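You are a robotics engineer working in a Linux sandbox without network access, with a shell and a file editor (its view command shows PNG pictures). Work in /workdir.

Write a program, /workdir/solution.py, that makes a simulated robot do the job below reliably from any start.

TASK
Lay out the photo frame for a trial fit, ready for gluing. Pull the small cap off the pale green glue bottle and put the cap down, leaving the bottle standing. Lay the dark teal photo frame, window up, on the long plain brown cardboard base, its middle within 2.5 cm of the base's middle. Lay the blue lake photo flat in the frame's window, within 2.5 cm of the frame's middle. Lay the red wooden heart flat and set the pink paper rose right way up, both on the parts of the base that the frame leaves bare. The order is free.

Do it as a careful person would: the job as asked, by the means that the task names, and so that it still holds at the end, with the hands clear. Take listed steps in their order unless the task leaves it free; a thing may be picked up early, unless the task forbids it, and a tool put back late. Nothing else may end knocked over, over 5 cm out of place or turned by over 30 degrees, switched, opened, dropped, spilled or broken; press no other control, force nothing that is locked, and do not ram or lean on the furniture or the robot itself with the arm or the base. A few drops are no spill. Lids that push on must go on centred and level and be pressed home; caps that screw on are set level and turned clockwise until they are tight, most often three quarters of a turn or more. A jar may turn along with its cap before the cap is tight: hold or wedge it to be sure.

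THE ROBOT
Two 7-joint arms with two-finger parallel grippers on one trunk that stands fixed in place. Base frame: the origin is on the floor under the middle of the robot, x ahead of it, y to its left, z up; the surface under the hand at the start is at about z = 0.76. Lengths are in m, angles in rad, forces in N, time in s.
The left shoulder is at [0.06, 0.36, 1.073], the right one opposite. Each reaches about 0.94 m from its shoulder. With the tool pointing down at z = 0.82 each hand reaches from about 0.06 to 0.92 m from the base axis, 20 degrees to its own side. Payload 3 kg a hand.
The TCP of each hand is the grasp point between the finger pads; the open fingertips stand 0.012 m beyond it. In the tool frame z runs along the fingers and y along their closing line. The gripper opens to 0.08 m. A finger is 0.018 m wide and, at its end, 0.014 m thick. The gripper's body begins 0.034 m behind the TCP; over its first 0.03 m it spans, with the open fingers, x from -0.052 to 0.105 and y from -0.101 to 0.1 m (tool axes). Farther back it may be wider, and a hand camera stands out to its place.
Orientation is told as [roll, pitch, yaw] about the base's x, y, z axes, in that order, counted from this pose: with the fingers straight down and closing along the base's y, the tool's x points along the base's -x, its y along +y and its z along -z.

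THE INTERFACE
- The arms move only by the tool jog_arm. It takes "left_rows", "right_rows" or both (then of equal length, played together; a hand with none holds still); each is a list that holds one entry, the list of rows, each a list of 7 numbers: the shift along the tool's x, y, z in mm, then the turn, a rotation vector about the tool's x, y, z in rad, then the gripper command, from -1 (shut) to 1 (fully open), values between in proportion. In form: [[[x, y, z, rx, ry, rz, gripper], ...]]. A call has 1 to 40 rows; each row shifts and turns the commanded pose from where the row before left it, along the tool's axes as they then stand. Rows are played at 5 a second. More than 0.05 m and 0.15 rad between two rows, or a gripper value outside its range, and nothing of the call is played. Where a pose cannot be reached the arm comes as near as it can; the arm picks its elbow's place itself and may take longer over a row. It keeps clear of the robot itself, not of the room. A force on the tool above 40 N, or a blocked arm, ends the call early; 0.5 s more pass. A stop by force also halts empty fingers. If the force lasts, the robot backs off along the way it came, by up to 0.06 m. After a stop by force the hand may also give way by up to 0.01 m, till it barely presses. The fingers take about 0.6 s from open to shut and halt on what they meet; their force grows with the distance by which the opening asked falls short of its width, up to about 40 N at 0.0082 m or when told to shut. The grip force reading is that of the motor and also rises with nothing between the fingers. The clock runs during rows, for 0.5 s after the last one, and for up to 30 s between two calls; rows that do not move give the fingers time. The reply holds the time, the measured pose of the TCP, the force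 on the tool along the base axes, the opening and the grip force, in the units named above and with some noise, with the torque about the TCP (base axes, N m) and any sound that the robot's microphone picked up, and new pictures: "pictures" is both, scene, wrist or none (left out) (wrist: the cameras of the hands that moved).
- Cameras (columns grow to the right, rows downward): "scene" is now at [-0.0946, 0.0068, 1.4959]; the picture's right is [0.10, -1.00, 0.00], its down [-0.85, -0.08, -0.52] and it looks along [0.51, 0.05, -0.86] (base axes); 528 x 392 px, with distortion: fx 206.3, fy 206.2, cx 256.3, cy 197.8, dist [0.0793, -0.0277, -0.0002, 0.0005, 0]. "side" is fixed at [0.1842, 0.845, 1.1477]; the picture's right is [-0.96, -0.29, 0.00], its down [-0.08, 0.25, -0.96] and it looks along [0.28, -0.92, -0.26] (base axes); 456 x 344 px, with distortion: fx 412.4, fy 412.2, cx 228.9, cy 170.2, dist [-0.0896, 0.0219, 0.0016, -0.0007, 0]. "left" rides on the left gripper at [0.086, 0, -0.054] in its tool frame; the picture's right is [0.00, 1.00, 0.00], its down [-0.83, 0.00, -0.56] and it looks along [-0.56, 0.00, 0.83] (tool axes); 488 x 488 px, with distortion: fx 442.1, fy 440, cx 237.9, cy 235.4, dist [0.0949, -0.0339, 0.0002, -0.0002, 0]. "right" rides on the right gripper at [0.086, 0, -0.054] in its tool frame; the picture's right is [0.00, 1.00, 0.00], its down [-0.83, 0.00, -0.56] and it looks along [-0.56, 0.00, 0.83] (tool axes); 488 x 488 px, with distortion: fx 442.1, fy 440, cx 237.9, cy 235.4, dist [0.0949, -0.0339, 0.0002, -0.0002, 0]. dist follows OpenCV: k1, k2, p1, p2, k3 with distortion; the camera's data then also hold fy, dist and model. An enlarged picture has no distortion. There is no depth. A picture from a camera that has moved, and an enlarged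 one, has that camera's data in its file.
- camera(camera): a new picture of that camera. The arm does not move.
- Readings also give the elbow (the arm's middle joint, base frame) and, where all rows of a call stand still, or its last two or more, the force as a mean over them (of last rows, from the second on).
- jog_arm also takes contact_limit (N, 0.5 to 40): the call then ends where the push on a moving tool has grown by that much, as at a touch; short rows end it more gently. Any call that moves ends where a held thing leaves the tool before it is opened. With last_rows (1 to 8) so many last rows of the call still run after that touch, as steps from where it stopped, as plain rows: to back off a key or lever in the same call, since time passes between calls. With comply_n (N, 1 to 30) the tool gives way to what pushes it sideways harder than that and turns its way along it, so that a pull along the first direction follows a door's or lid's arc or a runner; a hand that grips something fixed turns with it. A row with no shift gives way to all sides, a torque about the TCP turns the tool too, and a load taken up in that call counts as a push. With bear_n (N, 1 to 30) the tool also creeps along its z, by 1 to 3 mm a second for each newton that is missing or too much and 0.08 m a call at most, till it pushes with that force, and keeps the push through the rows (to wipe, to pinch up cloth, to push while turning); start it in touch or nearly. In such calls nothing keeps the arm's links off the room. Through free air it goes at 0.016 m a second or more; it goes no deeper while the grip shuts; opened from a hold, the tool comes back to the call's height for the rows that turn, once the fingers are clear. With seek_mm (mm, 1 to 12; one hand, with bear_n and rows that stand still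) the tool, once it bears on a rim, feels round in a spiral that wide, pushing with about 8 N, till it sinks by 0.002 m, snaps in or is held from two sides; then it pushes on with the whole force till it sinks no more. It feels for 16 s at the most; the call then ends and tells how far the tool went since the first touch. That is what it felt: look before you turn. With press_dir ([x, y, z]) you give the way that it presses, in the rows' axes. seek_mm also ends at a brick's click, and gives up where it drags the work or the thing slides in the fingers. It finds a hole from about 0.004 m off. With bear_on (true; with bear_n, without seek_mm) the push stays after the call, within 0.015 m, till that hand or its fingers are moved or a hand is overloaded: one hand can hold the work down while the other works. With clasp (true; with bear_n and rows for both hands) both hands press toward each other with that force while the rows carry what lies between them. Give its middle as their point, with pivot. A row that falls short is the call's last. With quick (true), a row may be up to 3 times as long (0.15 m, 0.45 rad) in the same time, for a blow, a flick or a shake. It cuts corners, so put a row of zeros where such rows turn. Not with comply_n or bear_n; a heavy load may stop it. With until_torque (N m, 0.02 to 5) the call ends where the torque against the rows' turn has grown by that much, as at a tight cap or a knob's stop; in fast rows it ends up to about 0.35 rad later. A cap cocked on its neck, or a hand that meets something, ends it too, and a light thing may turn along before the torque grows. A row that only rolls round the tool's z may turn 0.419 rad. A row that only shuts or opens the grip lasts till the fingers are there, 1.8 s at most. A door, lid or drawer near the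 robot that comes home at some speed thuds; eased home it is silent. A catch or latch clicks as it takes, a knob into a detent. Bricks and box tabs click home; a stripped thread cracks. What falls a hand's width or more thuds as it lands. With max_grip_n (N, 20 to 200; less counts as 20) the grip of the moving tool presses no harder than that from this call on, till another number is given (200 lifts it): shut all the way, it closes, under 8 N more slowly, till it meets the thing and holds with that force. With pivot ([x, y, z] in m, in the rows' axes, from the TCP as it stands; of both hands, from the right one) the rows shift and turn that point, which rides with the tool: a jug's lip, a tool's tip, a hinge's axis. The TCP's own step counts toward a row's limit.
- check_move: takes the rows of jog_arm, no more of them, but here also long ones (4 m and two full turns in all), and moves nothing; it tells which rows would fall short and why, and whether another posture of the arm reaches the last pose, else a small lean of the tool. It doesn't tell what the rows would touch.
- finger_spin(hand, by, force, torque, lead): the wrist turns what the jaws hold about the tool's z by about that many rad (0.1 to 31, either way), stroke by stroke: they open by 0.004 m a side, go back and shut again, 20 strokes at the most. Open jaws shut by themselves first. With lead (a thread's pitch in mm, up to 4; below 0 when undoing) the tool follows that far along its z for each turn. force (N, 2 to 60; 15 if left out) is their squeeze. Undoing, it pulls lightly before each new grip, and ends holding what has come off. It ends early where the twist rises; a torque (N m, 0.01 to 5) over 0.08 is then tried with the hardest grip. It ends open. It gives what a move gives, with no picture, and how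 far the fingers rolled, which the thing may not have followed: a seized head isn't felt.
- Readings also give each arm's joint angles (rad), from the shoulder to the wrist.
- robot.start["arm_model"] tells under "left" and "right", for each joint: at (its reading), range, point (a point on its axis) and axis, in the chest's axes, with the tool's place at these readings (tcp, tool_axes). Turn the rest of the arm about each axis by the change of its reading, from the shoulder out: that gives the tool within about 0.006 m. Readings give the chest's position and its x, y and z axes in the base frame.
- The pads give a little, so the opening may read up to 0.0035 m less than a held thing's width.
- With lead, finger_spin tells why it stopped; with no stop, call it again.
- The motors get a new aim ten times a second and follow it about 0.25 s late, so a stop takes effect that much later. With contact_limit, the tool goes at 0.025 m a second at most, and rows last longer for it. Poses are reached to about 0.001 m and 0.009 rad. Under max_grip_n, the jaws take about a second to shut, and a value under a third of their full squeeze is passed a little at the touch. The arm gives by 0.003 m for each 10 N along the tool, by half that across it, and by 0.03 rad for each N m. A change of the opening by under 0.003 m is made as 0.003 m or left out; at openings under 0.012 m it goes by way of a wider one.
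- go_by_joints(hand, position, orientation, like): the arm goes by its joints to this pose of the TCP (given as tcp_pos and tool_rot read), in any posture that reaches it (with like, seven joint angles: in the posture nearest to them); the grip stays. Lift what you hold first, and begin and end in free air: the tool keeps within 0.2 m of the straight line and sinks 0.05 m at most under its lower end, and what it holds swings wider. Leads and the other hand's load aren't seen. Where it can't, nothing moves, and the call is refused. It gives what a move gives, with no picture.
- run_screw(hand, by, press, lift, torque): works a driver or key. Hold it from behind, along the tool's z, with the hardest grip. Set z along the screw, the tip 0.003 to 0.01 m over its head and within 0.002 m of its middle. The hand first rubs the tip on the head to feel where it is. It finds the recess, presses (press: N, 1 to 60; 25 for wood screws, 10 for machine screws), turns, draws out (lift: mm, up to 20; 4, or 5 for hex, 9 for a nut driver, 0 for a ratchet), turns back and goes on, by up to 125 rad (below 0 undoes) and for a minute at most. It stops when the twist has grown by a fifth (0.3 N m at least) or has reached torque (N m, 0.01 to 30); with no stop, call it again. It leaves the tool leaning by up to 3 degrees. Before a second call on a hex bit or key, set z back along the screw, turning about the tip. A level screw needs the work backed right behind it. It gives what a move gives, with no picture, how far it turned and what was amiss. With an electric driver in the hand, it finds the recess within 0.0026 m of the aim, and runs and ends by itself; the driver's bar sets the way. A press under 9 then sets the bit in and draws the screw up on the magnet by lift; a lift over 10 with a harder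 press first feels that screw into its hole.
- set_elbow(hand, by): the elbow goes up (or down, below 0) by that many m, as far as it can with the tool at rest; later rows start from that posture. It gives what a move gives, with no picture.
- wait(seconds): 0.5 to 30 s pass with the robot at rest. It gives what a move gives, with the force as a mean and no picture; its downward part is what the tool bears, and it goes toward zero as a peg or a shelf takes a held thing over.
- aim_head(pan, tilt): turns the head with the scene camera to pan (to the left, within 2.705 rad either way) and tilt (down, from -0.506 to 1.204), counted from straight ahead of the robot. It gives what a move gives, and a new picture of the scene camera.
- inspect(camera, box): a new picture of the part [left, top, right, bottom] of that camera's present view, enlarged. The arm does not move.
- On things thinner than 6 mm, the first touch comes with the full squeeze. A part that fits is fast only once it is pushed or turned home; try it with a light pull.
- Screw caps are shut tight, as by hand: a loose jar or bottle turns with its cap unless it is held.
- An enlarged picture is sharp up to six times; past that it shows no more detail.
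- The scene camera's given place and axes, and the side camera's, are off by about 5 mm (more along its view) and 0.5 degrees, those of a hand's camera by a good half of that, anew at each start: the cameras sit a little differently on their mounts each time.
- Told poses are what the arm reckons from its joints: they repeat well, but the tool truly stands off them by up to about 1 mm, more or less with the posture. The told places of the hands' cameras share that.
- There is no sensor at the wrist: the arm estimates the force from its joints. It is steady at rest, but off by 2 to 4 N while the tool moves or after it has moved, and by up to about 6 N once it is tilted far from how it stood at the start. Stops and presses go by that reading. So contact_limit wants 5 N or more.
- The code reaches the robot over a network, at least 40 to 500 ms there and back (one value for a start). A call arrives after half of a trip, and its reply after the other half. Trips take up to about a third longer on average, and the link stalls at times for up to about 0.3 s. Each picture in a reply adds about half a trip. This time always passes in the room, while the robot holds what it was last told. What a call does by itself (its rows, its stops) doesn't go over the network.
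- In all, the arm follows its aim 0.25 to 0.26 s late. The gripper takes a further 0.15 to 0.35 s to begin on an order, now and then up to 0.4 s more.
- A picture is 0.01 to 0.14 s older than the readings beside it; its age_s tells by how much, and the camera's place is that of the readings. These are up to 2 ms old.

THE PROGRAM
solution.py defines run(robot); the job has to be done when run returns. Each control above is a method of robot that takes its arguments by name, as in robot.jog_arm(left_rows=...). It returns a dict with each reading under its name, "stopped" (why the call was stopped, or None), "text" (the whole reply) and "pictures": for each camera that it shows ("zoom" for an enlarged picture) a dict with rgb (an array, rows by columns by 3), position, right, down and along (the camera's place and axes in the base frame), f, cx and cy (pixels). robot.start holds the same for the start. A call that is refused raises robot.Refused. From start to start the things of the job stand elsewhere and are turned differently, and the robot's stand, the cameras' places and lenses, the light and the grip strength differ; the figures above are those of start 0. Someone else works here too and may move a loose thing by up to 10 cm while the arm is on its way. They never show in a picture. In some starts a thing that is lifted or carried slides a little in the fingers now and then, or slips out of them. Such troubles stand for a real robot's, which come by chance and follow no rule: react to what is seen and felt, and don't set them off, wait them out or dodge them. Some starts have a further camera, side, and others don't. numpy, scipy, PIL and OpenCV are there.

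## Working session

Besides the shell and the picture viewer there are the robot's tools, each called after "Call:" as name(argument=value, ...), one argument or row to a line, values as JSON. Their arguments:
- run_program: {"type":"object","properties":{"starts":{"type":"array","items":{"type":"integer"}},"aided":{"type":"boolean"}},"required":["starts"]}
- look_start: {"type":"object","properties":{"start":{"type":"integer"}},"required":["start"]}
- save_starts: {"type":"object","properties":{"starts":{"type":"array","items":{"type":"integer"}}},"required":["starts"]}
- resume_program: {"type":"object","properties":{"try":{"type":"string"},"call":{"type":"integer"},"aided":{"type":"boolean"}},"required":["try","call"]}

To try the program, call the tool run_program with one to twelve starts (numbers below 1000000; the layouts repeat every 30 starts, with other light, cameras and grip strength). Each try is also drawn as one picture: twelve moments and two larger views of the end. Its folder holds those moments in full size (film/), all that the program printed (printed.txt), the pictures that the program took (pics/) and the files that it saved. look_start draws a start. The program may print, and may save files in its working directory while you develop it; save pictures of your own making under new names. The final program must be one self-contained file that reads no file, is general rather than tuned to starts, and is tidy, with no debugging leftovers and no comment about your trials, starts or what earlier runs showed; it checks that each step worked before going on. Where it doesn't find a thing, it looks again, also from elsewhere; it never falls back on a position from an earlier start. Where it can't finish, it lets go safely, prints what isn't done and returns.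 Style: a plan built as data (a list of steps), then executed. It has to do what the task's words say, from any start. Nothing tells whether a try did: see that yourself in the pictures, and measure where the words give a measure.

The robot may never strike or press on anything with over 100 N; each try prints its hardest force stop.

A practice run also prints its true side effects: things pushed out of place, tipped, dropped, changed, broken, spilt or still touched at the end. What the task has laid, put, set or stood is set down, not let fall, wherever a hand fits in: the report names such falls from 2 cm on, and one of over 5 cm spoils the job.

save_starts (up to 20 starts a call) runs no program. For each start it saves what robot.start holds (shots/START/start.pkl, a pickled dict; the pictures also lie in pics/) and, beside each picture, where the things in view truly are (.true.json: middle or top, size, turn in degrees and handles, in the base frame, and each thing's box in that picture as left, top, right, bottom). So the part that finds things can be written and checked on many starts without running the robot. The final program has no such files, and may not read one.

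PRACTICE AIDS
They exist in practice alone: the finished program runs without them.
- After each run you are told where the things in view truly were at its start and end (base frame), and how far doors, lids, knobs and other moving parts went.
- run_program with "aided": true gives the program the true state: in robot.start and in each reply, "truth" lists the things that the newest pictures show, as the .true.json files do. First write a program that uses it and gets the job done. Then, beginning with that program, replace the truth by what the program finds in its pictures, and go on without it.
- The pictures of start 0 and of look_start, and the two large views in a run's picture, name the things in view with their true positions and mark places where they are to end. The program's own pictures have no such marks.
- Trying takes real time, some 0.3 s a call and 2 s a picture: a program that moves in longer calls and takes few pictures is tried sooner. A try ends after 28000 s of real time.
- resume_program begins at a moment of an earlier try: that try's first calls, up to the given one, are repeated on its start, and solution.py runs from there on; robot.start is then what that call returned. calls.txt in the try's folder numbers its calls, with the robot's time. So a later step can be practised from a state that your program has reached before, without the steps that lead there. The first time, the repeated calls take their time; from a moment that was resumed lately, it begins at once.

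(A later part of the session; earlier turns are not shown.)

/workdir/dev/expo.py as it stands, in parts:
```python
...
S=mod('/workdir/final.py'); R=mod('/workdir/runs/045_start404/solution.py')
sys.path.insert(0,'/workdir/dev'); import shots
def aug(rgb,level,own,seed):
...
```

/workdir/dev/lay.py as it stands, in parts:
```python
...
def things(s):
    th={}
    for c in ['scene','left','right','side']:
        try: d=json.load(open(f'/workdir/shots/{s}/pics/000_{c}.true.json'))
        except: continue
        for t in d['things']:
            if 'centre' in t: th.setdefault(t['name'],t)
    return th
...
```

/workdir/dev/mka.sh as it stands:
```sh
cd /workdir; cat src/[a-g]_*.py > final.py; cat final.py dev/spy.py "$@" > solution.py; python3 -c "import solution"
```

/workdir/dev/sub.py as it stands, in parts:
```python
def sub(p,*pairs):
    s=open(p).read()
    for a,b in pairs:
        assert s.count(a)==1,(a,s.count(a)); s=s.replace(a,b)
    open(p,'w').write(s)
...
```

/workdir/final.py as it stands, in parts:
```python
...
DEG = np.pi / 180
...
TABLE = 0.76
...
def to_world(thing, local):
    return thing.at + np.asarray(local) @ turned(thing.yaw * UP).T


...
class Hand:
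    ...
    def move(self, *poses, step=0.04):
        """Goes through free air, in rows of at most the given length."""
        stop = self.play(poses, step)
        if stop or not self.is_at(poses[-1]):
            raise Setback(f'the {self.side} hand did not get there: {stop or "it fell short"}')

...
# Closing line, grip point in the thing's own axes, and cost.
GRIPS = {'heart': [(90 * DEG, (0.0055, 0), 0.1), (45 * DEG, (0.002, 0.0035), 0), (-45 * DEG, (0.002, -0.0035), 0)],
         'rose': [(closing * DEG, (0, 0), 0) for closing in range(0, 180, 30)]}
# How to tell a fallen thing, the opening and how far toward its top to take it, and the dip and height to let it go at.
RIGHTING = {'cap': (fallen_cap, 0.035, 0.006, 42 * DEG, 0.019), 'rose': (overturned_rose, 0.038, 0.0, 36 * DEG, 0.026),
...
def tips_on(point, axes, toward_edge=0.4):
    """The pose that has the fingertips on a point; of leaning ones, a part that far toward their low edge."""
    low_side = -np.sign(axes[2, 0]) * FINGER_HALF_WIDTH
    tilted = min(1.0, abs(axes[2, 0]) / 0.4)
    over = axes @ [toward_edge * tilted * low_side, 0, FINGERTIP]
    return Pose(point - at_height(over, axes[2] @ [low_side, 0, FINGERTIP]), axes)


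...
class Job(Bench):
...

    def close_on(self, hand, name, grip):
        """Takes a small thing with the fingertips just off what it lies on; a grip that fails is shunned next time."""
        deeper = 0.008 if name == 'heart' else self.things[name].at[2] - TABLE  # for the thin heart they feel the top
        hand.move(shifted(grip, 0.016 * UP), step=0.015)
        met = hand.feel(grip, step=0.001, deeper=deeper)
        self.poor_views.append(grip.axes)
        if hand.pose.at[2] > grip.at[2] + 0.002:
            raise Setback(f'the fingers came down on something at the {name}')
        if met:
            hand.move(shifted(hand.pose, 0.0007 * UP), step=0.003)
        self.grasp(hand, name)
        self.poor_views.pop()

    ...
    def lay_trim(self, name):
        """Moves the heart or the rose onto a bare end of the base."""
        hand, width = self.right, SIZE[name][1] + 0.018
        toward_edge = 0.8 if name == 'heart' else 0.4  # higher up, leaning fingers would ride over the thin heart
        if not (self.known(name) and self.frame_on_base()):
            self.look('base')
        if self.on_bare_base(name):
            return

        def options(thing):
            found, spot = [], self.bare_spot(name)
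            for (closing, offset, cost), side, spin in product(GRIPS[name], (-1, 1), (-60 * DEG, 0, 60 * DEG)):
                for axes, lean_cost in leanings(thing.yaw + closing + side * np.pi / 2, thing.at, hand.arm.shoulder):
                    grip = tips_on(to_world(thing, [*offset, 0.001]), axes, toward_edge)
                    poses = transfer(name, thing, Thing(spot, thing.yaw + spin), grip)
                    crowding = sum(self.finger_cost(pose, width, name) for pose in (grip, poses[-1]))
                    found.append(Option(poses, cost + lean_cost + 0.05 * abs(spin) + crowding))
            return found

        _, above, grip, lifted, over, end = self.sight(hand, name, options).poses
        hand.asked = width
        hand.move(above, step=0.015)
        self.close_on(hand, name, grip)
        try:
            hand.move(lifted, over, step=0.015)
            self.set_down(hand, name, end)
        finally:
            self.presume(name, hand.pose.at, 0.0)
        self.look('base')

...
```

```bash
cd /workdir && cat > /tmp/ed.py <<'E'
import sys; sys.path.insert(0,'/workdir/dev')
from sub import *
p='/workdir/src/f_work.py'
sub(p,('''    def close_on(self, hand, name, grip):''','''    def close_on(self, hand, name, grip, deeper=0.008):'''),
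('''        deeper = 0.008 if name == 'heart' else self.things[name].at[2] - TABLE  # for the thin heart they feel the top
''',''),
('''GRIPS = {'heart': [(90 * DEG, (0.0055, 0), 0.1), (45 * DEG, (0.002, 0.0035), 0), (-45 * DEG, (0.002, -0.0035), 0)],
         'rose': [(closing * DEG, (0, 0), 0) for closing in range(0, 180, 30)]}
''','''GRIPS = {'heart': [(90 * DEG, (0.0055, 0, 0.001), 0.1), (45 * DEG, (0.002, 0.0035, 0.001), 0),
                   (-45 * DEG, (0.002, -0.0035, 0.001), 0)],
         'rose': [(closing * DEG, (0, 0, 0.003), 0) for closing in range(0, 180, 30)]}
'''),
("for (closing, offset, cost), side, spin in product(GRIPS","for (closing, point, cost), side, spin in product(GRIPS"),
("tips_on(to_world(thing, [*offset, 0.001]), axes, toward_edge)","tips_on(to_world(thing, point), axes, toward_edge)"),
('''        hand.move(above, step=0.015)
        self.close_on(hand, name, grip)
''','''        hand.move(above, step=0.015)
        self.close_on(hand, name, grip, deeper=0.008 if name == 'heart' else self.things[name].at[2] - TABLE)
'''))
E
python /tmp/ed.py && sh dev/mka.sh && awk 'length>120' final.py; for s in 511 513 519 508; do echo == $s; grep -B7 -A7 "PRINT Trying" runs/047_start$s/log.txt | cut -c1-150 | head -36; done
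```

```text
== 511
 window [-1.3 -1.2] [0.9 1.  1.  1. ] 1.004 seated False
  103 t=141.8 jog r n=9 p=[0.3605, 0.0088, 0.8027] F=[1.1, -0.5, 0.1] op=0.0396 
  104 t=145.6 jog r n=17 p=[0.3601, 0.0086, 0.7828] F=[1.5, 0.1, 0.5] op=0.0396 stopped in row 15 (right hand): the force on the tool changed by as mu
  105 t=146.5 jog r n=1 p=[0.3604, 0.0087, 0.7855] F=[1.2, 0.5, -0.3] op=0.0396 
  106 t=148.3 jog r n=6 p=[0.36, 0.0087, 0.7826] F=[1.6, 0.4, 0.2] op=0.0396 stopped in row 5 (right hand): the force on the tool changed by as much a
  107 t=149.2 jog r n=1 p=[0.3601, 0.0087, 0.7846] F=[1.5, 0.3, -0.7] op=0.0396 
  108 t=151.9 jog r n=4 p=[0.36, 0.0087, 0.7845] F=[1.4, 0.2, -0.7] op=0.0 
PRINT Trying to lay the frame on the base: the frame is not in the fingers (opening 0.0000 m).
  109 t=153.4 jog r n=4 p=[0.36, 0.0087, 0.7845] F=[1.5, 0.3, -0.8] op=0.0 
  110 t=154.9 jog r n=2 p=[0.36, 0.0087, 0.7845] F=[1.4, 0.3, -0.7] op=0.0201 
  111 t=158.3 jog r n=14 p=[0.3606, 0.0087, 0.9698] F=[0.6, 0.4, 0.0] op=0.0201 
  112 t=161.5 jog r n=12 p=[0.5578, -0.398, 1.0092] F=[1.0, 0.4, -0.4] op=0.0798 
 see 113 base 0.88 [ 0.5028 -0.2967  0.76  ] 82.7 
 see 113 rose 0.79 [ 0.4938 -0.3798  0.77  ] 0.0 
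  114 t=165.0 jog r n=10 p=[0.4212, -0.0362, 0.9238] F=[1.2, -0.6, -1.0] op=0.0798 
== 513
  71 t=91.3 jog r n=10 p=[0.4467, -0.0313, 0.9258] F=[-0.1, -1.2, 0.7] op=0.0799 
 see 72 frame 0.93 [ 0.5066 -0.0327  0.76  ] -0.5 
 window [-0.9 -1.3] [1.  1.  1.  0.9] 1.004 seated False
  73 t=94.1 jog r n=9 p=[0.5065, -0.0785, 0.8025] F=[-1.6, -1.3, 2.0] op=0.04 
  74 t=98.1 jog r n=17 p=[0.5068, -0.078, 0.779] F=[-0.8, -1.0, 1.5] op=0.04 
  75 t=100.2 jog r n=4 p=[0.5067, -0.0779, 0.7791] F=[-0.7, -1.2, 1.4] op=0.0187 
  76 t=102.7 jog r n=20 p=[0.5582, -0.1792, 0.8073] F=[-1.0, -0.7, 0.6] op=0.0054 stopped in row 11 (right hand): the held thing left the tool; the co
PRINT Trying to lay the frame on the base: the right hand did not get there: stopped in row 11 (right hand): the held thing left the tool; the command
  77 t=104.1 jog r n=4 p=[0.5583, -0.1793, 0.8073] F=[-1.1, -0.6, 0.1] op=0.0 
  78 t=105.4 jog r n=2 p=[0.5583, -0.1793, 0.8073] F=[-1.4, -0.6, 0.0] op=0.0202 
  79 t=108.4 jog r n=12 p=[0.5583, -0.179, 0.969] F=[-0.7, -1.4, 0.6] op=0.0202 
  80 t=109.6 jog r n=3 p=[0.5125, -0.2605, 1.0087] F=[-0.1, -0.6, 0.3] op=0.0796 
 see 81 base 0.90 [ 0.6311 -0.2607  0.76  ] 84.0 
  82 t=111.4 jog r n=4 p=[0.5003, -0.1312, 0.9254] F=[-0.3, 0.2, -0.3] op=0.0796 
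 see 83 frame 0.92 [ 0.561  -0.1107  0.76  ] -3.3 
--
  84 t=114.1 jog r n=9 p=[0.5592, -0.1561, 0.8041] F=[-0.2, -0.4, 0.3] op=0.0396 
  85 t=118.2 jog r n=18 p=[0.5595, -0.1553, 0.7842] F=[-0.6, -0.2, 0.0] op=0.0396 stopped in row 18 (right hand): the force on the tool changed by as 
  86 t=119.0 jog r n=1 p=[0.5595, -0.1555, 0.7861] F=[-0.3, -0.4, -0.6] op=0.0396 
  87 t=120.7 jog r n=6 p=[0.5596, -0.1547, 0.7841] F=[-0.7, -0.4, 1.0] op=0.0396 stopped in row 6 (right hand): the force on the tool changed by as mu
  88 t=121.5 jog r n=1 p=[0.5595, -0.1559, 0.7859] F=[-0.3, -0.7, 0.8] op=0.0396 
  89 t=123.9 jog r n=4 p=[0.5595, -0.1559, 0.7859] F=[-0.4, -0.9, 0.9] op=0.0187 
  90 t=126.0 jog r n=13 p=[0.5975, -0.242, 0.8078] F=[-0.9, -1.3, -0.4] op=0.009 stopped in row 9 (right hand): the held thing left the tool; the comm
PRINT Trying to lay the frame on the base: the right hand did not get there: stopped in row 9 (right hand): the held thing left the tool; the commande
  91 t=127.4 jog r n=4 p=[0.5975, -0.2422, 0.8077] F=[-0.7, -1.4, -0.2] op=0.0 
  92 t=128.8 jog r n=2 p=[0.5975, -0.2422, 0.8077] F=[-1.0, -1.5, -0.3] op=0.0202 
  93 t=131.7 jog r n=12 p=[0.5966, -0.2422, 0.9701] F=[-0.9, -0.4, -0.1] op=0.0202 
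  94 t=133.4 jog r n=3 p=[0.515, -0.2603, 1.0085] F=[-1.0, -0.9, 0.0] op=0.0799 
 see 95 frame 0.92 [ 0.5899 -0.1633  0.76  ] -5.6 
 see 95 base 0.80 [ 0.6306 -0.2619  0.76  ] 84.0 
  96 t=135.4 jog r n=4 p=[0.5293, -0.1572, 0.9253] F=[-0.1, -1.1, 0.9] op=0.0799 
== 519
  133 t=203.6 jog r n=9 p=[0.7719, -0.2669, 0.8574] F=[0.5, -1.1, 0.3] op=0.08 
 see 134 heart 0.94 [ 0.7726 -0.2512  0.76  ] 228.0 
  135 t=205.5 jog r n=5 p=[0.7686, -0.251, 0.7975] F=[0.4, -0.9, -0.2] op=0.05 
  136 t=206.3 jog r n=1 p=[0.7691, -0.2502, 0.7893] F=[1.4, -0.4, -0.4] op=0.05 
  137 t=211.1 jog r n=25 p=[0.7689, -0.2506, 0.7723] F=[0.1, -1.6, 0.4] op=0.05 stopped in row 21 (right hand): the force on the tool changed by as mu
  138 t=211.8 jog r n=1 p=[0.769, -0.2505, 0.7723] F=[0.3, -1.3, 0.2] op=0.05 
  139 t=215.2 jog r n=4 p=[0.769, -0.2504, 0.7727] F=[0.2, 1.0, -1.3] op=0.0 
PRINT Trying to lay the heart flat on the base: the heart is not in the fingers (opening 0.0000 m).
  140 t=216.6 jog r n=4 p=[0.769, -0.2504, 0.7727] F=[0.2, 1.0, -1.3] op=0.0 
  141 t=217.9 jog r n=2 p=[0.769, -0.2504, 0.7727] F=[0.1, 1.0, -1.3] op=0.02 
  142 t=221.5 jog r n=15 p=[0.7686, -0.2507, 0.9697] F=[0.7, 0.2, -0.3] op=0.02 
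  143 t=223.9 jog r n=9 p=[0.7372, -0.2303, 0.8494] F=[1.4, -0.2, 1.3] op=0.08 
 see 144 heart 0.95 [ 0.839  -0.3032  0.76  ] 210.0 
  145 t=225.6 jog r n=3 p=[0.8038, -0.2833, 0.8481] F=[0.3, -0.6, 1.9] op=0.08 
 see 146 heart 0.87 [ 0.8393 -0.3045  0.76  ] 216.0 
== 508
  17 t=31.1 jog l n=9 p=[0.608, 0.4046, 0.8376] F=[0.1, 3.1, 2.6] op=0.0799 
 see 18 bottle 0.78 [0.6773 0.366  0.76  ] 0.0 
  19 t=32.8 jog l n=3 p=[0.6432, 0.3843, 0.8332] F=[-1.0, 1.7, 2.7] op=0.0799 
 see 20 bottle 0.90 [0.6793 0.3649 0.76  ] 0.0 
  21 t=36.1 jog l n=10 p=[0.6772, 0.3656, 0.8285] F=[-0.4, 1.9, 1.8] op=0.0799 
  22 t=38.9 jog l n=4 p=[0.6772, 0.3655, 0.8286] F=[-0.4, 1.7, 1.9] op=0.0379 
  24 t=41.1 jog l n=2 p=[0.6767, 0.3656, 0.8424] F=[1.1, 2.6, 1.5] op=0.0374 
PRINT Trying to hold the bottle: the bottle has shifted in the fingers.
  26 t=42.8 jog l n=4 p=[0.6767, 0.3656, 0.8424] F=[1.1, 2.3, 1.7] op=0.0374 
  27 t=44.2 jog l n=40 p=[0.6767, 0.3657, 0.8425] F=[1.1, 2.6, 1.6] op=0.0374 stopped in row 4 (left hand): the force on the tool changed by as much a
  28 t=46.2 jog l n=2 p=[0.6772, 0.3656, 0.846] F=[0.1, 3.8, 4.5] op=0.0374 
  29 t=47.6 jog l n=40 p=[0.6773, 0.3658, 0.846] F=[0.1, 4.4, 2.3] op=0.0374 stopped in row 4 (left hand): the force on the tool changed by as much as
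  30 t=48.5 jog l n=1 p=[0.677, 0.3653, 0.8492] F=[2.0, 4.0, 1.5] op=0.0374 
  31 t=50.3 jog l n=40 p=[0.6772, 0.3656, 0.8462] F=[1.7, 3.4, 3.4] op=0.0372 stopped in row 6 (left hand): the force on the tool changed by as much a
  32 t=51.1 jog l n=1 p=[0.6769, 0.3655, 0.847] F=[1.6, 3.4, 2.0] op=0.0372 
--
  39 t=61.7 jog l n=3 p=[0.6431, 0.3848, 0.8335] F=[0.0, 3.7, 2.0] op=0.0799 
 see 40 bottle 0.90 [0.6796 0.3654 0.76  ] 0.0 
  41 t=64.9 jog l n=10 p=[0.6787, 0.3663, 0.8291] F=[-1.1, 4.7, 3.4] op=0.0799 
  42 t=68.0 jog l n=4 p=[0.6786, 0.3664, 0.8292] F=[-0.7, 3.7, 3.4] op=0.0379 
  44 t=69.2 jog l n=2 p=[0.6781, 0.3665, 0.8416] F=[1.6, 2.4, 0.9] op=0.0379 
  46 t=70.6 jog l n=2 p=[0.6644, 0.3607, 0.8426] F=[1.2, 3.6, 1.8] op=0.0379 
  48 t=71.9 jog l n=2 p=[0.649, 0.3555, 0.8426] F=[1.9, 3.0, 2.5] op=0.0379 
PRINT Trying to hold the bottle: the bottle has shifted in the fingers.
  50 t=73.6 jog l n=4 p=[0.6489, 0.3556, 0.8425] F=[1.9, 2.8, 4.4] op=0.0377 
  51 t=75.0 jog l n=40 p=[0.6492, 0.3555, 0.8425] F=[1.4, 2.7, 3.0] op=0.0377 stopped in row 4 (left hand): the force on the tool changed by as much a
  52 t=76.1 jog l n=2 p=[0.649, 0.3557, 0.8451] F=[0.5, 3.0, 0.7] op=0.0377 
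  53 t=77.8 jog l n=40 p=[0.6491, 0.3556, 0.8426] F=[1.1, 2.2, 3.6] op=0.0379 stopped in row 6 (left hand): the force on the tool changed by as much a
  54 t=78.7 jog l n=1 p=[0.6493, 0.3554, 0.8434] F=[1.1, 2.0, 1.5] op=0.0377 
  55 t=80.2 jog l n=2 p=[0.6495, 0.3554, 0.8434] F=[1.1, 2.1, 2.3] op=0.0797 
  56 t=83.5 jog l n=13 p=[0.6033, 0.3941, 0.9695] F=[0.7, 4.0, 1.6] op=0.0797 
--
  61 t=89.6 jog l n=3 p=[0.6181, 0.3776, 0.8338] F=[0.1, 1.9, 2.6] op=0.0797 
 see 62 bottle 0.90 [0.6538 0.357  0.76  ] 0.0 
  63 t=93.0 jog l n=11 p=[0.6532, 0.357, 0.8286] F=[-0.3, 2.9, 2.2] op=0.0797 
  64 t=95.8 jog l n=4 p=[0.6532, 0.3571, 0.8287] F=[-0.1, 2.8, 2.1] op=0.0377 
```

```bash
cd /workdir && sh dev/mka.sh && cp final.py solution.py && python -c "import solution" && md5sum solution.py
```

```text
414a08e56be571b34436bd9734c66990  solution.py
```

Call:
run_program(
  starts=[600,601,602,604,605,606,608,610,611,612,615,618],
)

```text
start 600: the program ran to its end; ended at 361 s after 183 calls; force stops 0; side effects: none; picture: runs/048_start600/film.png
truly, at the start (base frame, m): glue bottle middle [0.503, 0.26, 0.824], turned 53.0 degrees; photo frame middle [0.464, 0.041, 0.765], turned -90.0 degrees; cardboard base top [0.54, -0.184, 0.77], turned 87.0 degrees; lake photo middle [0.6, -0.06, 0.761], its own corners [[0.548, -0.034, 0.76], [0.556, -0.098, 0.76], [0.652, -0.086, 0.76], [0.644, -0.022, 0.76]], 100% lying open; wooden heart middle [0.589, -0.29, 0.762], turned -76.0 degrees; cardboard base middle [0.542, -0.185, 0.765], turned 91.0 degrees; rolled paper rose middle [0.339, -0.341, 0.766], turned -109.0 degrees; glue bottle cap middle [0.503, 0.26, 0.88], turned 53.0 degrees; cardboard dress cut-out middle [0.655, 0.235, 0.762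], turned -85.0 degrees; cardboard strut middle [0.7, 0.31, 0.762], turned -102.0 degrees; masking tape roll middle [0.78, -0.25, 0.769], turned -90.0 degrees; glue brush middle [0.816, 0.343, 0.765], turned -86.0 degrees; marked backing board middle [0.71, 0.435, 0.762], turned -4.0 degrees; poppies photo middle [0.575, 0.46, 0.762], its own corners [[0.532, 0.499, 0.76], [0.522, 0.436, 0.76], [0.618, 0.421, 0.76], [0.628, 0.484, 0.76]], 100% lying open; glue pot lid middle [0.915, 0.2, 0.807], turned -90.0 degrees; paint brush middle [0.854, 0.373, 0.765], turned -93.0 degrees
truly, at the end (base frame, m): glue bottle middle [0.504, 0.261, 0.824], turned 53.0 degrees; photo frame middle [0.539, -0.186, 0.775], turned 174.0 degrees; cardboard base top [0.54, -0.184, 0.77], turned 87.0 degrees; lake photo middle [0.538, -0.189, 0.775], its own corners [[0.575, -0.143, 0.774], [0.511, -0.137, 0.774], [0.502, -0.234, 0.774], [0.566, -0.24, 0.774]], 100% lying open; wooden heart middle [0.624, -0.191, 0.772], turned -84.0 degrees; cardboard base middle [0.542, -0.185, 0.765], turned 91.0 degrees; rolled paper rose middle [0.456, -0.175, 0.776], turned -108.0 degrees; poppies photo middle [0.575, 0.46, 0.762], its own corners [[0.532, 0.499, 0.76], [0.522, 0.436, 0.76], [0.618, 0.421, 0.76], [0.628, 0.484, 0.76]], 100% lying open; glue bottle cap middle [0.407, 0.242, 0.771], turned 35.0 degrees
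Trying to set the rose right way up on the base: there was no good view of the rose.
All done.

start 601: the program ran to its end; ended at 294 s after 219 calls; force stops 0; side effects: none; picture: runs/048_start601/film.png
truly, at the start (base frame, m): glue bottle middle [0.726, 0.083, 0.824], turned 149.0 degrees; photo frame middle [0.363, -0.037, 0.765], turned -90.0 degrees; cardboard base top [0.503, -0.298, 0.77], turned 174.0 degrees; lake photo middle [0.6, -0.06, 0.761], its own corners [[0.548, -0.034, 0.76], [0.556, -0.098, 0.76], [0.652, -0.086, 0.76], [0.644, -0.023, 0.76]], 100% lying open; wooden heart middle [0.678, -0.354, 0.762], turned -167.0 degrees; cardboard base middle [0.504, -0.296, 0.765], turned 177.0 degrees; rolled paper rose middle [0.412, -0.364, 0.766], turned 61.0 degrees; glue bottle cap middle [0.726, 0.083, 0.88], turned 149.0 degrees; cardboard dress cut-out middle [0.655, 0.235, 0.762], turned -85.0 degrees; cardboard strut middle [0.7, 0.31, 0.762], turned -102.0 degrees; glue pot lid middle [0.915, 0.2, 0.807], turned -90.0 degrees; glue brush middle [0.816, 0.343, 0.765], turned -86.0 degrees; masking tape roll middle [0.78, -0.25, 0.769], turned -90.0 degrees; glue pot middle [0.915, 0.2, 0.785], turned -90.0 degrees; marked backing board middle [0.71, 0.435, 0.762], turned -4.0 degrees; rose paint pot lid middle [0.945, 0.3, 0.807], turned -90.0 degrees
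truly, at the end (base frame, m): glue bottle middle [0.731, 0.086, 0.824], turned 151.0 degrees; photo frame middle [0.5, -0.3, 0.775], turned -99.0 degrees; cardboard base top [0.503, -0.298, 0.77], turned 174.0 degrees; lake photo middle [0.503, -0.3, 0.776], its own corners [[0.46, -0.262, 0.774], [0.451, -0.325, 0.774], [0.547, -0.339, 0.774], [0.556, -0.275, 0.774]], 100% lying open; wooden heart middle [0.512, -0.211, 0.772], turned 138.0 degrees; cardboard base middle [0.504, -0.296, 0.765], turned 177.0 degrees; rolled paper rose middle [0.489, -0.383, 0.776], turned 62.0 degrees; poppies photo middle [0.575, 0.46, 0.762], its own corners [[0.532, 0.499, 0.76], [0.522, 0.436, 0.76], [0.618, 0.421, 0.76], [0.628, 0.484, 0.76]], 100% lying open; glue bottle cap middle [0.45, 0.267, 0.771], turned 113.0 degrees
truly, parts that move: printer power key slides from 0 (shut) to 2 (open) mm: -0 at the start, -0 to -0 on the way, -0 at the end
All done.

start 602: the program ran to its end; ended at 351 s after 257 calls; force stops 0; side effects: none; picture: runs/048_start602/film.png
truly, at the start (base frame, m): glue bottle middle [0.859, 0.038, 0.824], turned -29.0 degrees; photo frame middle [0.469, 0.002, 0.765], turned -90.0 degrees; cardboard base top [0.644, -0.196, 0.77], turned -172.0 degrees; lake photo middle [0.75, -0.01, 0.761], its own corners [[0.698, 0.016, 0.76], [0.706, -0.048, 0.76], [0.802, -0.036, 0.76], [0.794, 0.027, 0.76]], 100% lying open; wooden heart middle [0.817, -0.244, 0.762], turned -131.0 degrees; cardboard base middle [0.644, -0.194, 0.765], turned -168.0 degrees; rolled paper rose middle [0.549, -0.397, 0.766], turned 6.0 degrees; cardboard dress cut-out middle [0.805, 0.285, 0.762], turned -85.0 degrees; glue bottle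 cap middle [0.859, 0.038, 0.88], turned -29.0 degrees
truly, at the end (base frame, m): glue bottle middle [0.862, 0.038, 0.824], turned -29.0 degrees; photo frame middle [0.645, -0.198, 0.775], turned -85.0 degrees; cardboard base top [0.644, -0.196, 0.77], turned -172.0 degrees; lake photo middle [0.647, -0.198, 0.776], its own corners [[0.595, -0.172, 0.774], [0.603, -0.236, 0.774], [0.699, -0.224, 0.774], [0.692, -0.161, 0.774]], 100% lying open; wooden heart middle [0.631, -0.112, 0.772], turned -37.0 degrees; cardboard base middle [0.644, -0.194, 0.765], turned -168.0 degrees; rolled paper rose middle [0.653, -0.282, 0.776], turned 6.0 degrees; glue bottle cap middle [0.447, 0.264, 0.771], turned -67.0 degrees
truly, parts that move: printer power key slides from 0 (shut) to 2 (open) mm: -0 at the start, -0 to -0 on the way, -0 at the end; printer print key slides from 0 (shut) to 2 (open) mm: -0 at the start, -0 to -0 on the way, -0 at the end; printer lid turns from 0 (shut) to 105 (open) degrees: -0 at the start, -0 to -0 on the way, -0 at the end
Trying to lay the heart flat on the base: the heart is not in the fingers (opening 0.0000 m).
All done.

start 604: the program ran to its end; ended at 339 s after 215 calls; force stops 0; side effects: none; picture: runs/048_start604/film.png
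truly, at the start (base frame, m): glue bottle middle [0.684, 0.081, 0.824], turned 171.0 degrees; photo frame middle [0.56, 0.103, 0.765], turned -90.0 degrees; cardboard base top [0.683, -0.184, 0.77], turned -146.0 degrees; lake photo middle [0.75, -0.01, 0.761], its own corners [[0.698, 0.016, 0.76], [0.706, -0.048, 0.76], [0.802, -0.036, 0.76], [0.794, 0.027, 0.76]], 100% lying open; wooden heart middle [0.872, -0.288, 0.762], turned -4.0 degrees; cardboard base middle [0.682, -0.182, 0.765], turned -142.0 degrees; rolled paper rose middle [0.517, -0.299, 0.766], turned -150.0 degrees; glue bottle cap middle [0.684, 0.081, 0.88], turned 171.0 degrees; cardboard dress cut-out middle [0.805, 0.285, 0.762], turned -85.0 degrees
truly, at the end (base frame, m): glue bottle middle [0.685, 0.083, 0.824], turned 171.0 degrees; photo frame middle [0.683, -0.184, 0.775], turned -58.0 degrees; cardboard base top [0.683, -0.184, 0.77], turned -146.0 degrees; lake photo middle [0.687, -0.183, 0.776], its own corners [[0.629, -0.181, 0.774], [0.662, -0.235, 0.774], [0.745, -0.184, 0.774], [0.711, -0.13, 0.774]], 100% lying open; wooden heart middle [0.732, -0.258, 0.772], turned -4.0 degrees; cardboard base middle [0.682, -0.182, 0.765], turned -142.0 degrees; rolled paper rose middle [0.638, -0.11, 0.776], turned -150.0 degrees; glue bottle cap middle [0.448, 0.27, 0.771], turned 134.0 degrees
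truly, parts that move: printer power key slides from 0 (shut) to 2 (open) mm: -0 at the start, -0 to -0 on the way, -0 at the end
All done.

start 605: the program ran to its end; ended at 380 s after 208 calls; force stops 0; side effects: none; picture: runs/048_start605/film.png
truly, at the start (base frame, m): glue bottle middle [0.687, 0.16, 0.824], turned 105.0 degrees; photo frame middle [0.513, -0.051, 0.765], turned -90.0 degrees; cardboard base top [0.71, -0.234, 0.77], turned -75.0 degrees; lake photo middle [0.8, -0.06, 0.761], its own corners [[0.748, -0.034, 0.76], [0.756, -0.098, 0.76], [0.852, -0.086, 0.76], [0.844, -0.022, 0.76]], 100% lying open; wooden heart middle [0.831, -0.379, 0.762], turned -63.0 degrees; cardboard base middle [0.708, -0.234, 0.765], turned -71.0 degrees; rolled paper rose middle [0.538, -0.293, 0.766], turned 153.0 degrees; glue bottle cap middle [0.687, 0.16, 0.88], turned 105.0 degrees
truly, at the end (base frame, m): glue bottle middle [0.688, 0.16, 0.824], turned 105.0 degrees; photo frame middle [0.707, -0.235, 0.775], turned -167.0 degrees; cardboard base top [0.71, -0.234, 0.77], turned -75.0 degrees; lake photo middle [0.707, -0.238, 0.776], its own corners [[0.727, -0.183, 0.774], [0.665, -0.199, 0.774], [0.688, -0.293, 0.774], [0.75, -0.277, 0.774]], 100% lying open; wooden heart middle [0.789, -0.214, 0.772], turned -123.0 degrees; cardboard base middle [0.708, -0.234, 0.765], turned -71.0 degrees; rolled paper rose middle [0.622, -0.253, 0.776], turned 153.0 degrees
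truly, parts that move: glue gun stand turns from 0 (shut) to 95 (open) degrees: 0.2 at the start, 0.2 to 0.2 on the way, 0.2 at the end
Trying to lay the frame on the base: the right hand did not get there: stopped in row 7 (right hand): the held thing left the tool; the commanded pose is now the measured one.
All done.

start 606: the program ran to its end; ended at 325 s after 209 calls; force stops 0; side effects: none; picture: runs/048_start606/film.png
truly, at the start (base frame, m): glue bottle middle [0.759, 0.309, 0.824], turned -31.0 degrees; photo frame middle [0.507, -0.017, 0.765], turned -90.0 degrees; cardboard base top [0.68, -0.21, 0.77], turned -4.0 degrees; lake photo middle [0.8, -0.06, 0.761], its own corners [[0.748, -0.034, 0.76], [0.756, -0.098, 0.76], [0.852, -0.086, 0.76], [0.844, -0.023, 0.76]], 100% lying open; wooden heart middle [0.853, -0.257, 0.762], turned 104.0 degrees; cardboard base middle [0.679, -0.212, 0.765], turned 0.0 degrees; rolled paper rose middle [0.584, -0.239, 0.766], turned 56.0 degrees; glue bottle cap middle [0.759, 0.309, 0.88], turned -31.0 degrees
truly, at the end (base frame, m): glue bottle middle [0.759, 0.311, 0.824], turned -30.0 degrees; photo frame middle [0.681, -0.214, 0.775], turned -96.0 degrees; cardboard base top [0.68, -0.21, 0.77], turned -4.0 degrees; lake photo middle [0.684, -0.214, 0.775], its own corners [[0.639, -0.178, 0.774], [0.633, -0.241, 0.774], [0.73, -0.25, 0.774], [0.736, -0.187, 0.774]], 100% lying open; wooden heart middle [0.688, -0.125, 0.772], turned 29.0 degrees; cardboard base middle [0.679, -0.212, 0.765], turned 0.0 degrees; rolled paper rose middle [0.671, -0.298, 0.776], turned 56.0 degrees
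truly, parts that move: printer power key slides from 0 (shut) to 2 (open) mm: -0 at the start, -0 to -0 on the way, -0 at the end
All done.

start 608: the program ran to its end; ended at 347 s after 252 calls; force stops 0; side effects: none; picture: runs/048_start608/film.png
truly, at the start (base frame, m): glue bottle middle [0.783, 0.173, 0.824], turned 68.0 degrees; photo frame middle [0.459, 0.106, 0.765], turned -90.0 degrees; cardboard base top [0.573, -0.179, 0.77], turned -102.0 degrees; lake photo middle [0.65, -0.01, 0.761], its own corners [[0.598, 0.016, 0.76], [0.606, -0.048, 0.76], [0.702, -0.036, 0.76], [0.694, 0.027, 0.76]], 100% lying open; wooden heart middle [0.744, -0.303, 0.762], turned 156.0 degrees; cardboard base middle [0.571, -0.178, 0.765], turned -99.0 degrees; rolled paper rose middle [0.503, -0.311, 0.766], turned -60.0 degrees; glue bottle cap middle [0.783, 0.173, 0.88], turned 68.0 degrees; cardboard dress cut-out middle [0.705, 0.285, 0.762], turned -85.0 degrees; cardboard strut middle [0.75, 0.36, 0.762], turned -102.0 degrees; poppies photo middle [0.625, 0.51, 0.762], its own corners [[0.582, 0.549, 0.76], [0.572, 0.486, 0.76], [0.668, 0.471, 0.76], [0.678, 0.534, 0.76]], 100% lying open
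truly, at the end (base frame, m): glue bottle middle [0.781, 0.175, 0.824], turned 74.0 degrees; photo frame middle [0.573, -0.182, 0.775], turned 166.0 degrees; cardboard base top [0.573, -0.179, 0.77], turned -102.0 degrees; lake photo middle [0.572, -0.185, 0.775], its own corners [[0.615, -0.145, 0.774], [0.553, -0.13, 0.774], [0.53, -0.224, 0.774], [0.592, -0.239, 0.774]], 100% lying open; wooden heart middle [0.657, -0.2, 0.772], turned -138.0 degrees; cardboard base middle [0.571, -0.178, 0.765], turned -99.0 degrees; rolled paper rose middle [0.489, -0.161, 0.776], turned -62.0 degrees; glue bottle cap middle [0.447, 0.267, 0.771], turned 22.0 degrees; poppies photo middle [0.625, 0.51, 0.762], its own corners [[0.582, 0.549, 0.76], [0.572, 0.486, 0.76], [0.668, 0.471, 0.76], [0.678, 0.534, 0.76]], 100% lying open
truly, parts that move: printer power key slides from 0 (shut) to 2 (open) mm: -0 at the start, -0 to -0 on the way, -0 at the end; glue gun stand turns from 0 (shut) to 95 (open) degrees: 0.2 at the start, 0.2 to 0.2 on the way, 0.2 at the end
Trying to stand the bottle back in its place: the bottle has shifted in the fingers.
Trying to stand the bottle back in its place: the bottle has shifted in the fingers.
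All done.

start 610: the program ran to its end; ended at 389 s after 226 calls; force stops 0; side effects: none; picture: runs/048_start610/film.png
truly, at the start (base frame, m): glue bottle middle [0.75, 0.106, 0.824], turned 121.0 degrees; photo frame middle [0.431, -0.006, 0.765], turned -90.0 degrees; cardboard base top [0.63, -0.26, 0.77], turned -4.0 degrees; lake photo middle [0.75, -0.11, 0.761], its own corners [[0.698, -0.084, 0.76], [0.706, -0.148, 0.76], [0.802, -0.136, 0.76], [0.794, -0.073, 0.76]], 100% lying open; wooden heart middle [0.743, -0.282, 0.762], turned 86.0 degrees; cardboard base middle [0.629, -0.262, 0.765], turned 0.0 degrees; rolled paper rose middle [0.581, -0.418, 0.766], turned 37.0 degrees; glue bottle cap middle [0.75, 0.106, 0.88], turned 121.0 degrees; cardboard dress cut-out middle [0.805, 0.185, 0.762], turned -85.0 degrees; cardboard strut middle [0.85, 0.26, 0.762], turned -102.0 degrees; poppies photo middle [0.725, 0.41, 0.762], its own corners [[0.682, 0.449, 0.76], [0.672, 0.386, 0.76], [0.768, 0.371, 0.76], [0.778, 0.434, 0.76]], 100% lying open; marked backing board middle [0.86, 0.385, 0.762], turned -4.0 degrees
truly, at the end (base frame, m): glue bottle middle [0.753, 0.106, 0.824], turned 121.0 degrees; photo frame middle [0.632, -0.261, 0.775], turned -96.0 degrees; cardboard base top [0.63, -0.26, 0.77], turned -4.0 degrees; lake photo middle [0.635, -0.261, 0.776], its own corners [[0.59, -0.225, 0.774], [0.584, -0.289, 0.774], [0.681, -0.297, 0.774], [0.687, -0.234, 0.774]], 100% lying open; wooden heart middle [0.638, -0.175, 0.772], turned 25.0 degrees; cardboard base middle [0.629, -0.262, 0.765], turned 0.0 degrees; rolled paper rose middle [0.624, -0.347, 0.776], turned 37.0 degrees; glue bottle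 cap middle [0.452, 0.27, 0.771], turned 81.0 degrees
Trying to lay the frame on the base: the right hand did not get there: stopped in row 24 (right hand): the held thing left the tool; the commanded pose is now the measured one.
All done.

start 611: the program ran to its end; ended at 383 s after 251 calls; force stops 0; side effects: none; picture: runs/048_start611/film.png
truly, at the start (base frame, m): glue bottle middle [0.828, -0.009, 0.824], turned 152.0 degrees; photo frame middle [0.412, 0.051, 0.765], turned -90.0 degrees; cardboard base top [0.58, -0.21, 0.77], turned -4.0 degrees; lake photo middle [0.7, -0.06, 0.761], its own corners [[0.648, -0.034, 0.76], [0.656, -0.098, 0.76], [0.752, -0.086, 0.76], [0.744, -0.023, 0.76]], 100% lying open; wooden heart middle [0.799, -0.239, 0.762], turned 125.0 degrees; cardboard base middle [0.579, -0.212, 0.765], turned 0.0 degrees; rolled paper rose middle [0.483, -0.359, 0.766], turned -59.0 degrees; cardboard dress cut-out middle [0.755, 0.235, 0.762], turned -85.0 degrees; cardboard strut middle [0.8, 0.31, 0.762], turned -102.0 degrees; poppies photo middle [0.675, 0.46, 0.762], its own corners [[0.632, 0.499, 0.76], [0.622, 0.436, 0.76], [0.718, 0.421, 0.76], [0.728, 0.484, 0.76]], 100% lying open; glue bottle cap middle [0.828, -0.009, 0.88], turned 152.0 degrees; marked backing board middle [0.81, 0.435, 0.762], turned -4.0 degrees; glue brush middle [0.916, 0.343, 0.765], turned -86.0 degrees
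truly, at the end (base frame, m): glue bottle middle [0.827, -0.01, 0.824], turned 152.0 degrees; photo frame middle [0.58, -0.21, 0.775], turned -96.0 degrees; cardboard base top [0.58, -0.21, 0.77], turned -4.0 degrees; lake photo middle [0.583, -0.211, 0.776], its own corners [[0.538, -0.175, 0.774], [0.532, -0.238, 0.774], [0.629, -0.247, 0.774], [0.634, -0.183, 0.774]], 100% lying open; wooden heart middle [0.587, -0.124, 0.772], turned -175.0 degrees; cardboard base middle [0.579, -0.212, 0.765], turned 0.0 degrees; rolled paper rose middle [0.573, -0.297, 0.776], turned -57.0 degrees; glue bottle cap middle [0.449, 0.267, 0.771], turned 117.0 degrees
truly, parts that move: printer power key slides from 0 (shut) to 2 (open) mm: -0 at the start, -0 to -0 on the way, -0 at the end; printer print key slides from 0 (shut) to 2 (open) mm: -0 at the start, -0 to -0 on the way, -0 at the end; printer lid turns from 0 (shut) to 105 (open) degrees: -0 at the start, -0 to -0 on the way, -0 at the end
All done.

start 612: the program ran to its end; ended at 395 s after 258 calls; force stops 0; side effects: none; picture: runs/048_start612/film.png
truly, at the start (base frame, m): glue bottle middle [0.841, 0.007, 0.824], turned -130.0 degrees; photo frame middle [0.593, -0.071, 0.765], turned -90.0 degrees; cardboard base top [0.63, -0.26, 0.77], turned -4.0 degrees; lake photo middle [0.75, -0.11, 0.761], its own corners [[0.698, -0.084, 0.76], [0.706, -0.148, 0.76], [0.802, -0.136, 0.76], [0.794, -0.072, 0.76]], 100% lying open; wooden heart middle [0.769, -0.423, 0.762], turned 118.0 degrees; cardboard base middle [0.629, -0.262, 0.765], turned 0.0 degrees; rolled paper rose middle [0.414, -0.383, 0.766], turned 130.0 degrees; glue bottle cap middle [0.841, 0.007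, 0.88], turned -130.0 degrees; cardboard dress cut-out middle [0.805, 0.185, 0.762], turned -85.0 degrees; cardboard strut middle [0.85, 0.26, 0.762], turned -102.0 degrees; poppies photo middle [0.725, 0.41, 0.762], its own corners [[0.682, 0.449, 0.76], [0.672, 0.386, 0.76], [0.768, 0.371, 0.76], [0.778, 0.434, 0.76]], 100% lying open
truly, at the end (base frame, m): glue bottle middle [0.839, 0.005, 0.824], turned -135.0 degrees; photo frame middle [0.633, -0.261, 0.775], turned -95.0 degrees; cardboard base top [0.63, -0.26, 0.77], turned -4.0 degrees; lake photo middle [0.635, -0.262, 0.776], its own corners [[0.589, -0.227, 0.774], [0.585, -0.29, 0.774], [0.682, -0.297, 0.774], [0.686, -0.233, 0.774]], 100% lying open; wooden heart middle [0.635, -0.18, 0.772], turned 16.0 degrees; cardboard base middle [0.629, -0.262, 0.765], turned 0.0 degrees; rolled paper rose middle [0.619, -0.344, 0.776], turned 129.0 degrees; glue bottle cap middle [0.45, 0.267, 0.771], turned -166.0 degrees
truly, parts that move: printer power key slides from 0 (shut) to 2 (open) mm: -0 at the start, -0 to -0 on the way, -0 at the end; printer print key slides from 0 (shut) to 2 (open) mm: -0 at the start, -0 to -0 on the way, -0 at the end
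Trying to lay the heart flat on the base: the heart is not in the fingers (opening 0.0000 m).
All done.

start 615: the program ran to its end; ended at 328 s after 242 calls; force stops 0; side effects: none; picture: runs/048_start615/film.png
truly, at the start (base frame, m): glue bottle middle [0.886, 0.096, 0.824], turned 71.0 degrees; photo frame middle [0.526, 0.093, 0.765], turned -90.0 degrees; cardboard base top [0.68, -0.21, 0.77], turned -4.0 degrees; lake photo middle [0.8, -0.06, 0.761], its own corners [[0.748, -0.034, 0.76], [0.756, -0.098, 0.76], [0.852, -0.086, 0.76], [0.844, -0.023, 0.76]], 100% lying open; wooden heart middle [0.851, -0.245, 0.762], turned 12.0 degrees; cardboard base middle [0.679, -0.212, 0.765], turned 0.0 degrees; rolled paper rose middle [0.54, -0.276, 0.766], turned -3.0 degrees; poppies photo middle [0.775, 0.46, 0.762], its own corners [[0.732, 0.499, 0.76], [0.722, 0.436, 0.76], [0.818, 0.421, 0.76], [0.828, 0.484, 0.76]], 100% lying open; cardboard dress cut-out middle [0.855, 0.235, 0.762], turned -85.0 degrees; glue bottle cap middle [0.886, 0.096, 0.88], turned 71.0 degrees; cardboard strut middle [0.9, 0.31, 0.762], turned -102.0 degrees; marked backing board middle [0.91, 0.435, 0.762], turned -4.0 degrees
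truly, at the end (base frame, m): glue bottle middle [0.887, 0.095, 0.824], turned 70.0 degrees; photo frame middle [0.679, -0.212, 0.775], turned -96.0 degrees; cardboard base top [0.68, -0.21, 0.77], turned -4.0 degrees; lake photo middle [0.682, -0.212, 0.776], its own corners [[0.636, -0.176, 0.774], [0.63, -0.24, 0.774], [0.727, -0.249, 0.774], [0.733, -0.185, 0.774]], 100% lying open; wooden heart middle [0.685, -0.129, 0.772], turned -43.0 degrees; cardboard base middle [0.679, -0.212, 0.765], turned 0.0 degrees; rolled paper rose middle [0.674, -0.297, 0.776], turned -4.0 degrees
truly, parts that move: printer power key slides from 0 (shut) to 2 (open) mm: -0 at the start, -0 to -0 on the way, -0 at the end
All done.

start 618: the program ran to its end; ended at 357 s after 238 calls; force stops 0; side effects: none; picture: runs/048_start618/film.png
truly, at the start (base frame, m): glue bottle middle [0.751, -0.002, 0.824], turned 105.0 degrees; photo frame middle [0.526, -0.134, 0.765], turned -90.0 degrees; cardboard base top [0.68, -0.26, 0.77], turned -4.0 degrees; lake photo middle [0.8, -0.11, 0.761], its own corners [[0.748, -0.084, 0.76], [0.756, -0.148, 0.76], [0.852, -0.136, 0.76], [0.844, -0.073, 0.76]], 100% lying open; wooden heart middle [0.867, -0.371, 0.762], turned -108.0 degrees; cardboard base middle [0.679, -0.262, 0.765], turned 0.0 degrees; rolled paper rose middle [0.533, -0.46, 0.766], turned -85.0 degrees
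truly, at the end (base frame, m): glue bottle middle [0.751, -0.002, 0.824], turned 105.0 degrees; photo frame middle [0.683, -0.264, 0.775], turned -98.0 degrees; cardboard base top [0.683, -0.26, 0.77], turned -4.0 degrees; lake photo middle [0.686, -0.264, 0.775], its own corners [[0.642, -0.226, 0.774], [0.634, -0.289, 0.774], [0.73, -0.302, 0.774], [0.739, -0.238, 0.774]], 100% lying open; wooden heart middle [0.692, -0.18, 0.772], turned -47.0 degrees; cardboard base middle [0.682, -0.262, 0.765], turned -1.0 degrees; rolled paper rose middle [0.675, -0.35, 0.776], turned -87.0 degrees
All done.
```

```bash
cd /workdir && md5sum solution.py final.py && wc -l solution.py && python3 -m py_compile solution.py && ls runs | tail -15 && grep -nE "open\(|pickle|imread|imwrite|truth|np\.load|np\.save" solution.py; ls runs/048_start600
```

```text
414a08e56be571b34436bd9734c66990  solution.py
414a08e56be571b34436bd9734c66990  final.py
1723 solution.py
047_start514
047_start517
047_start519
048_start600
048_start601
048_start602
048_start604
048_start605
048_start606
048_start608
048_start610
048_start611
048_start612
048_start615
048_start618
calls.txt
film
film.png
pics
printed.txt
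solution.py
```

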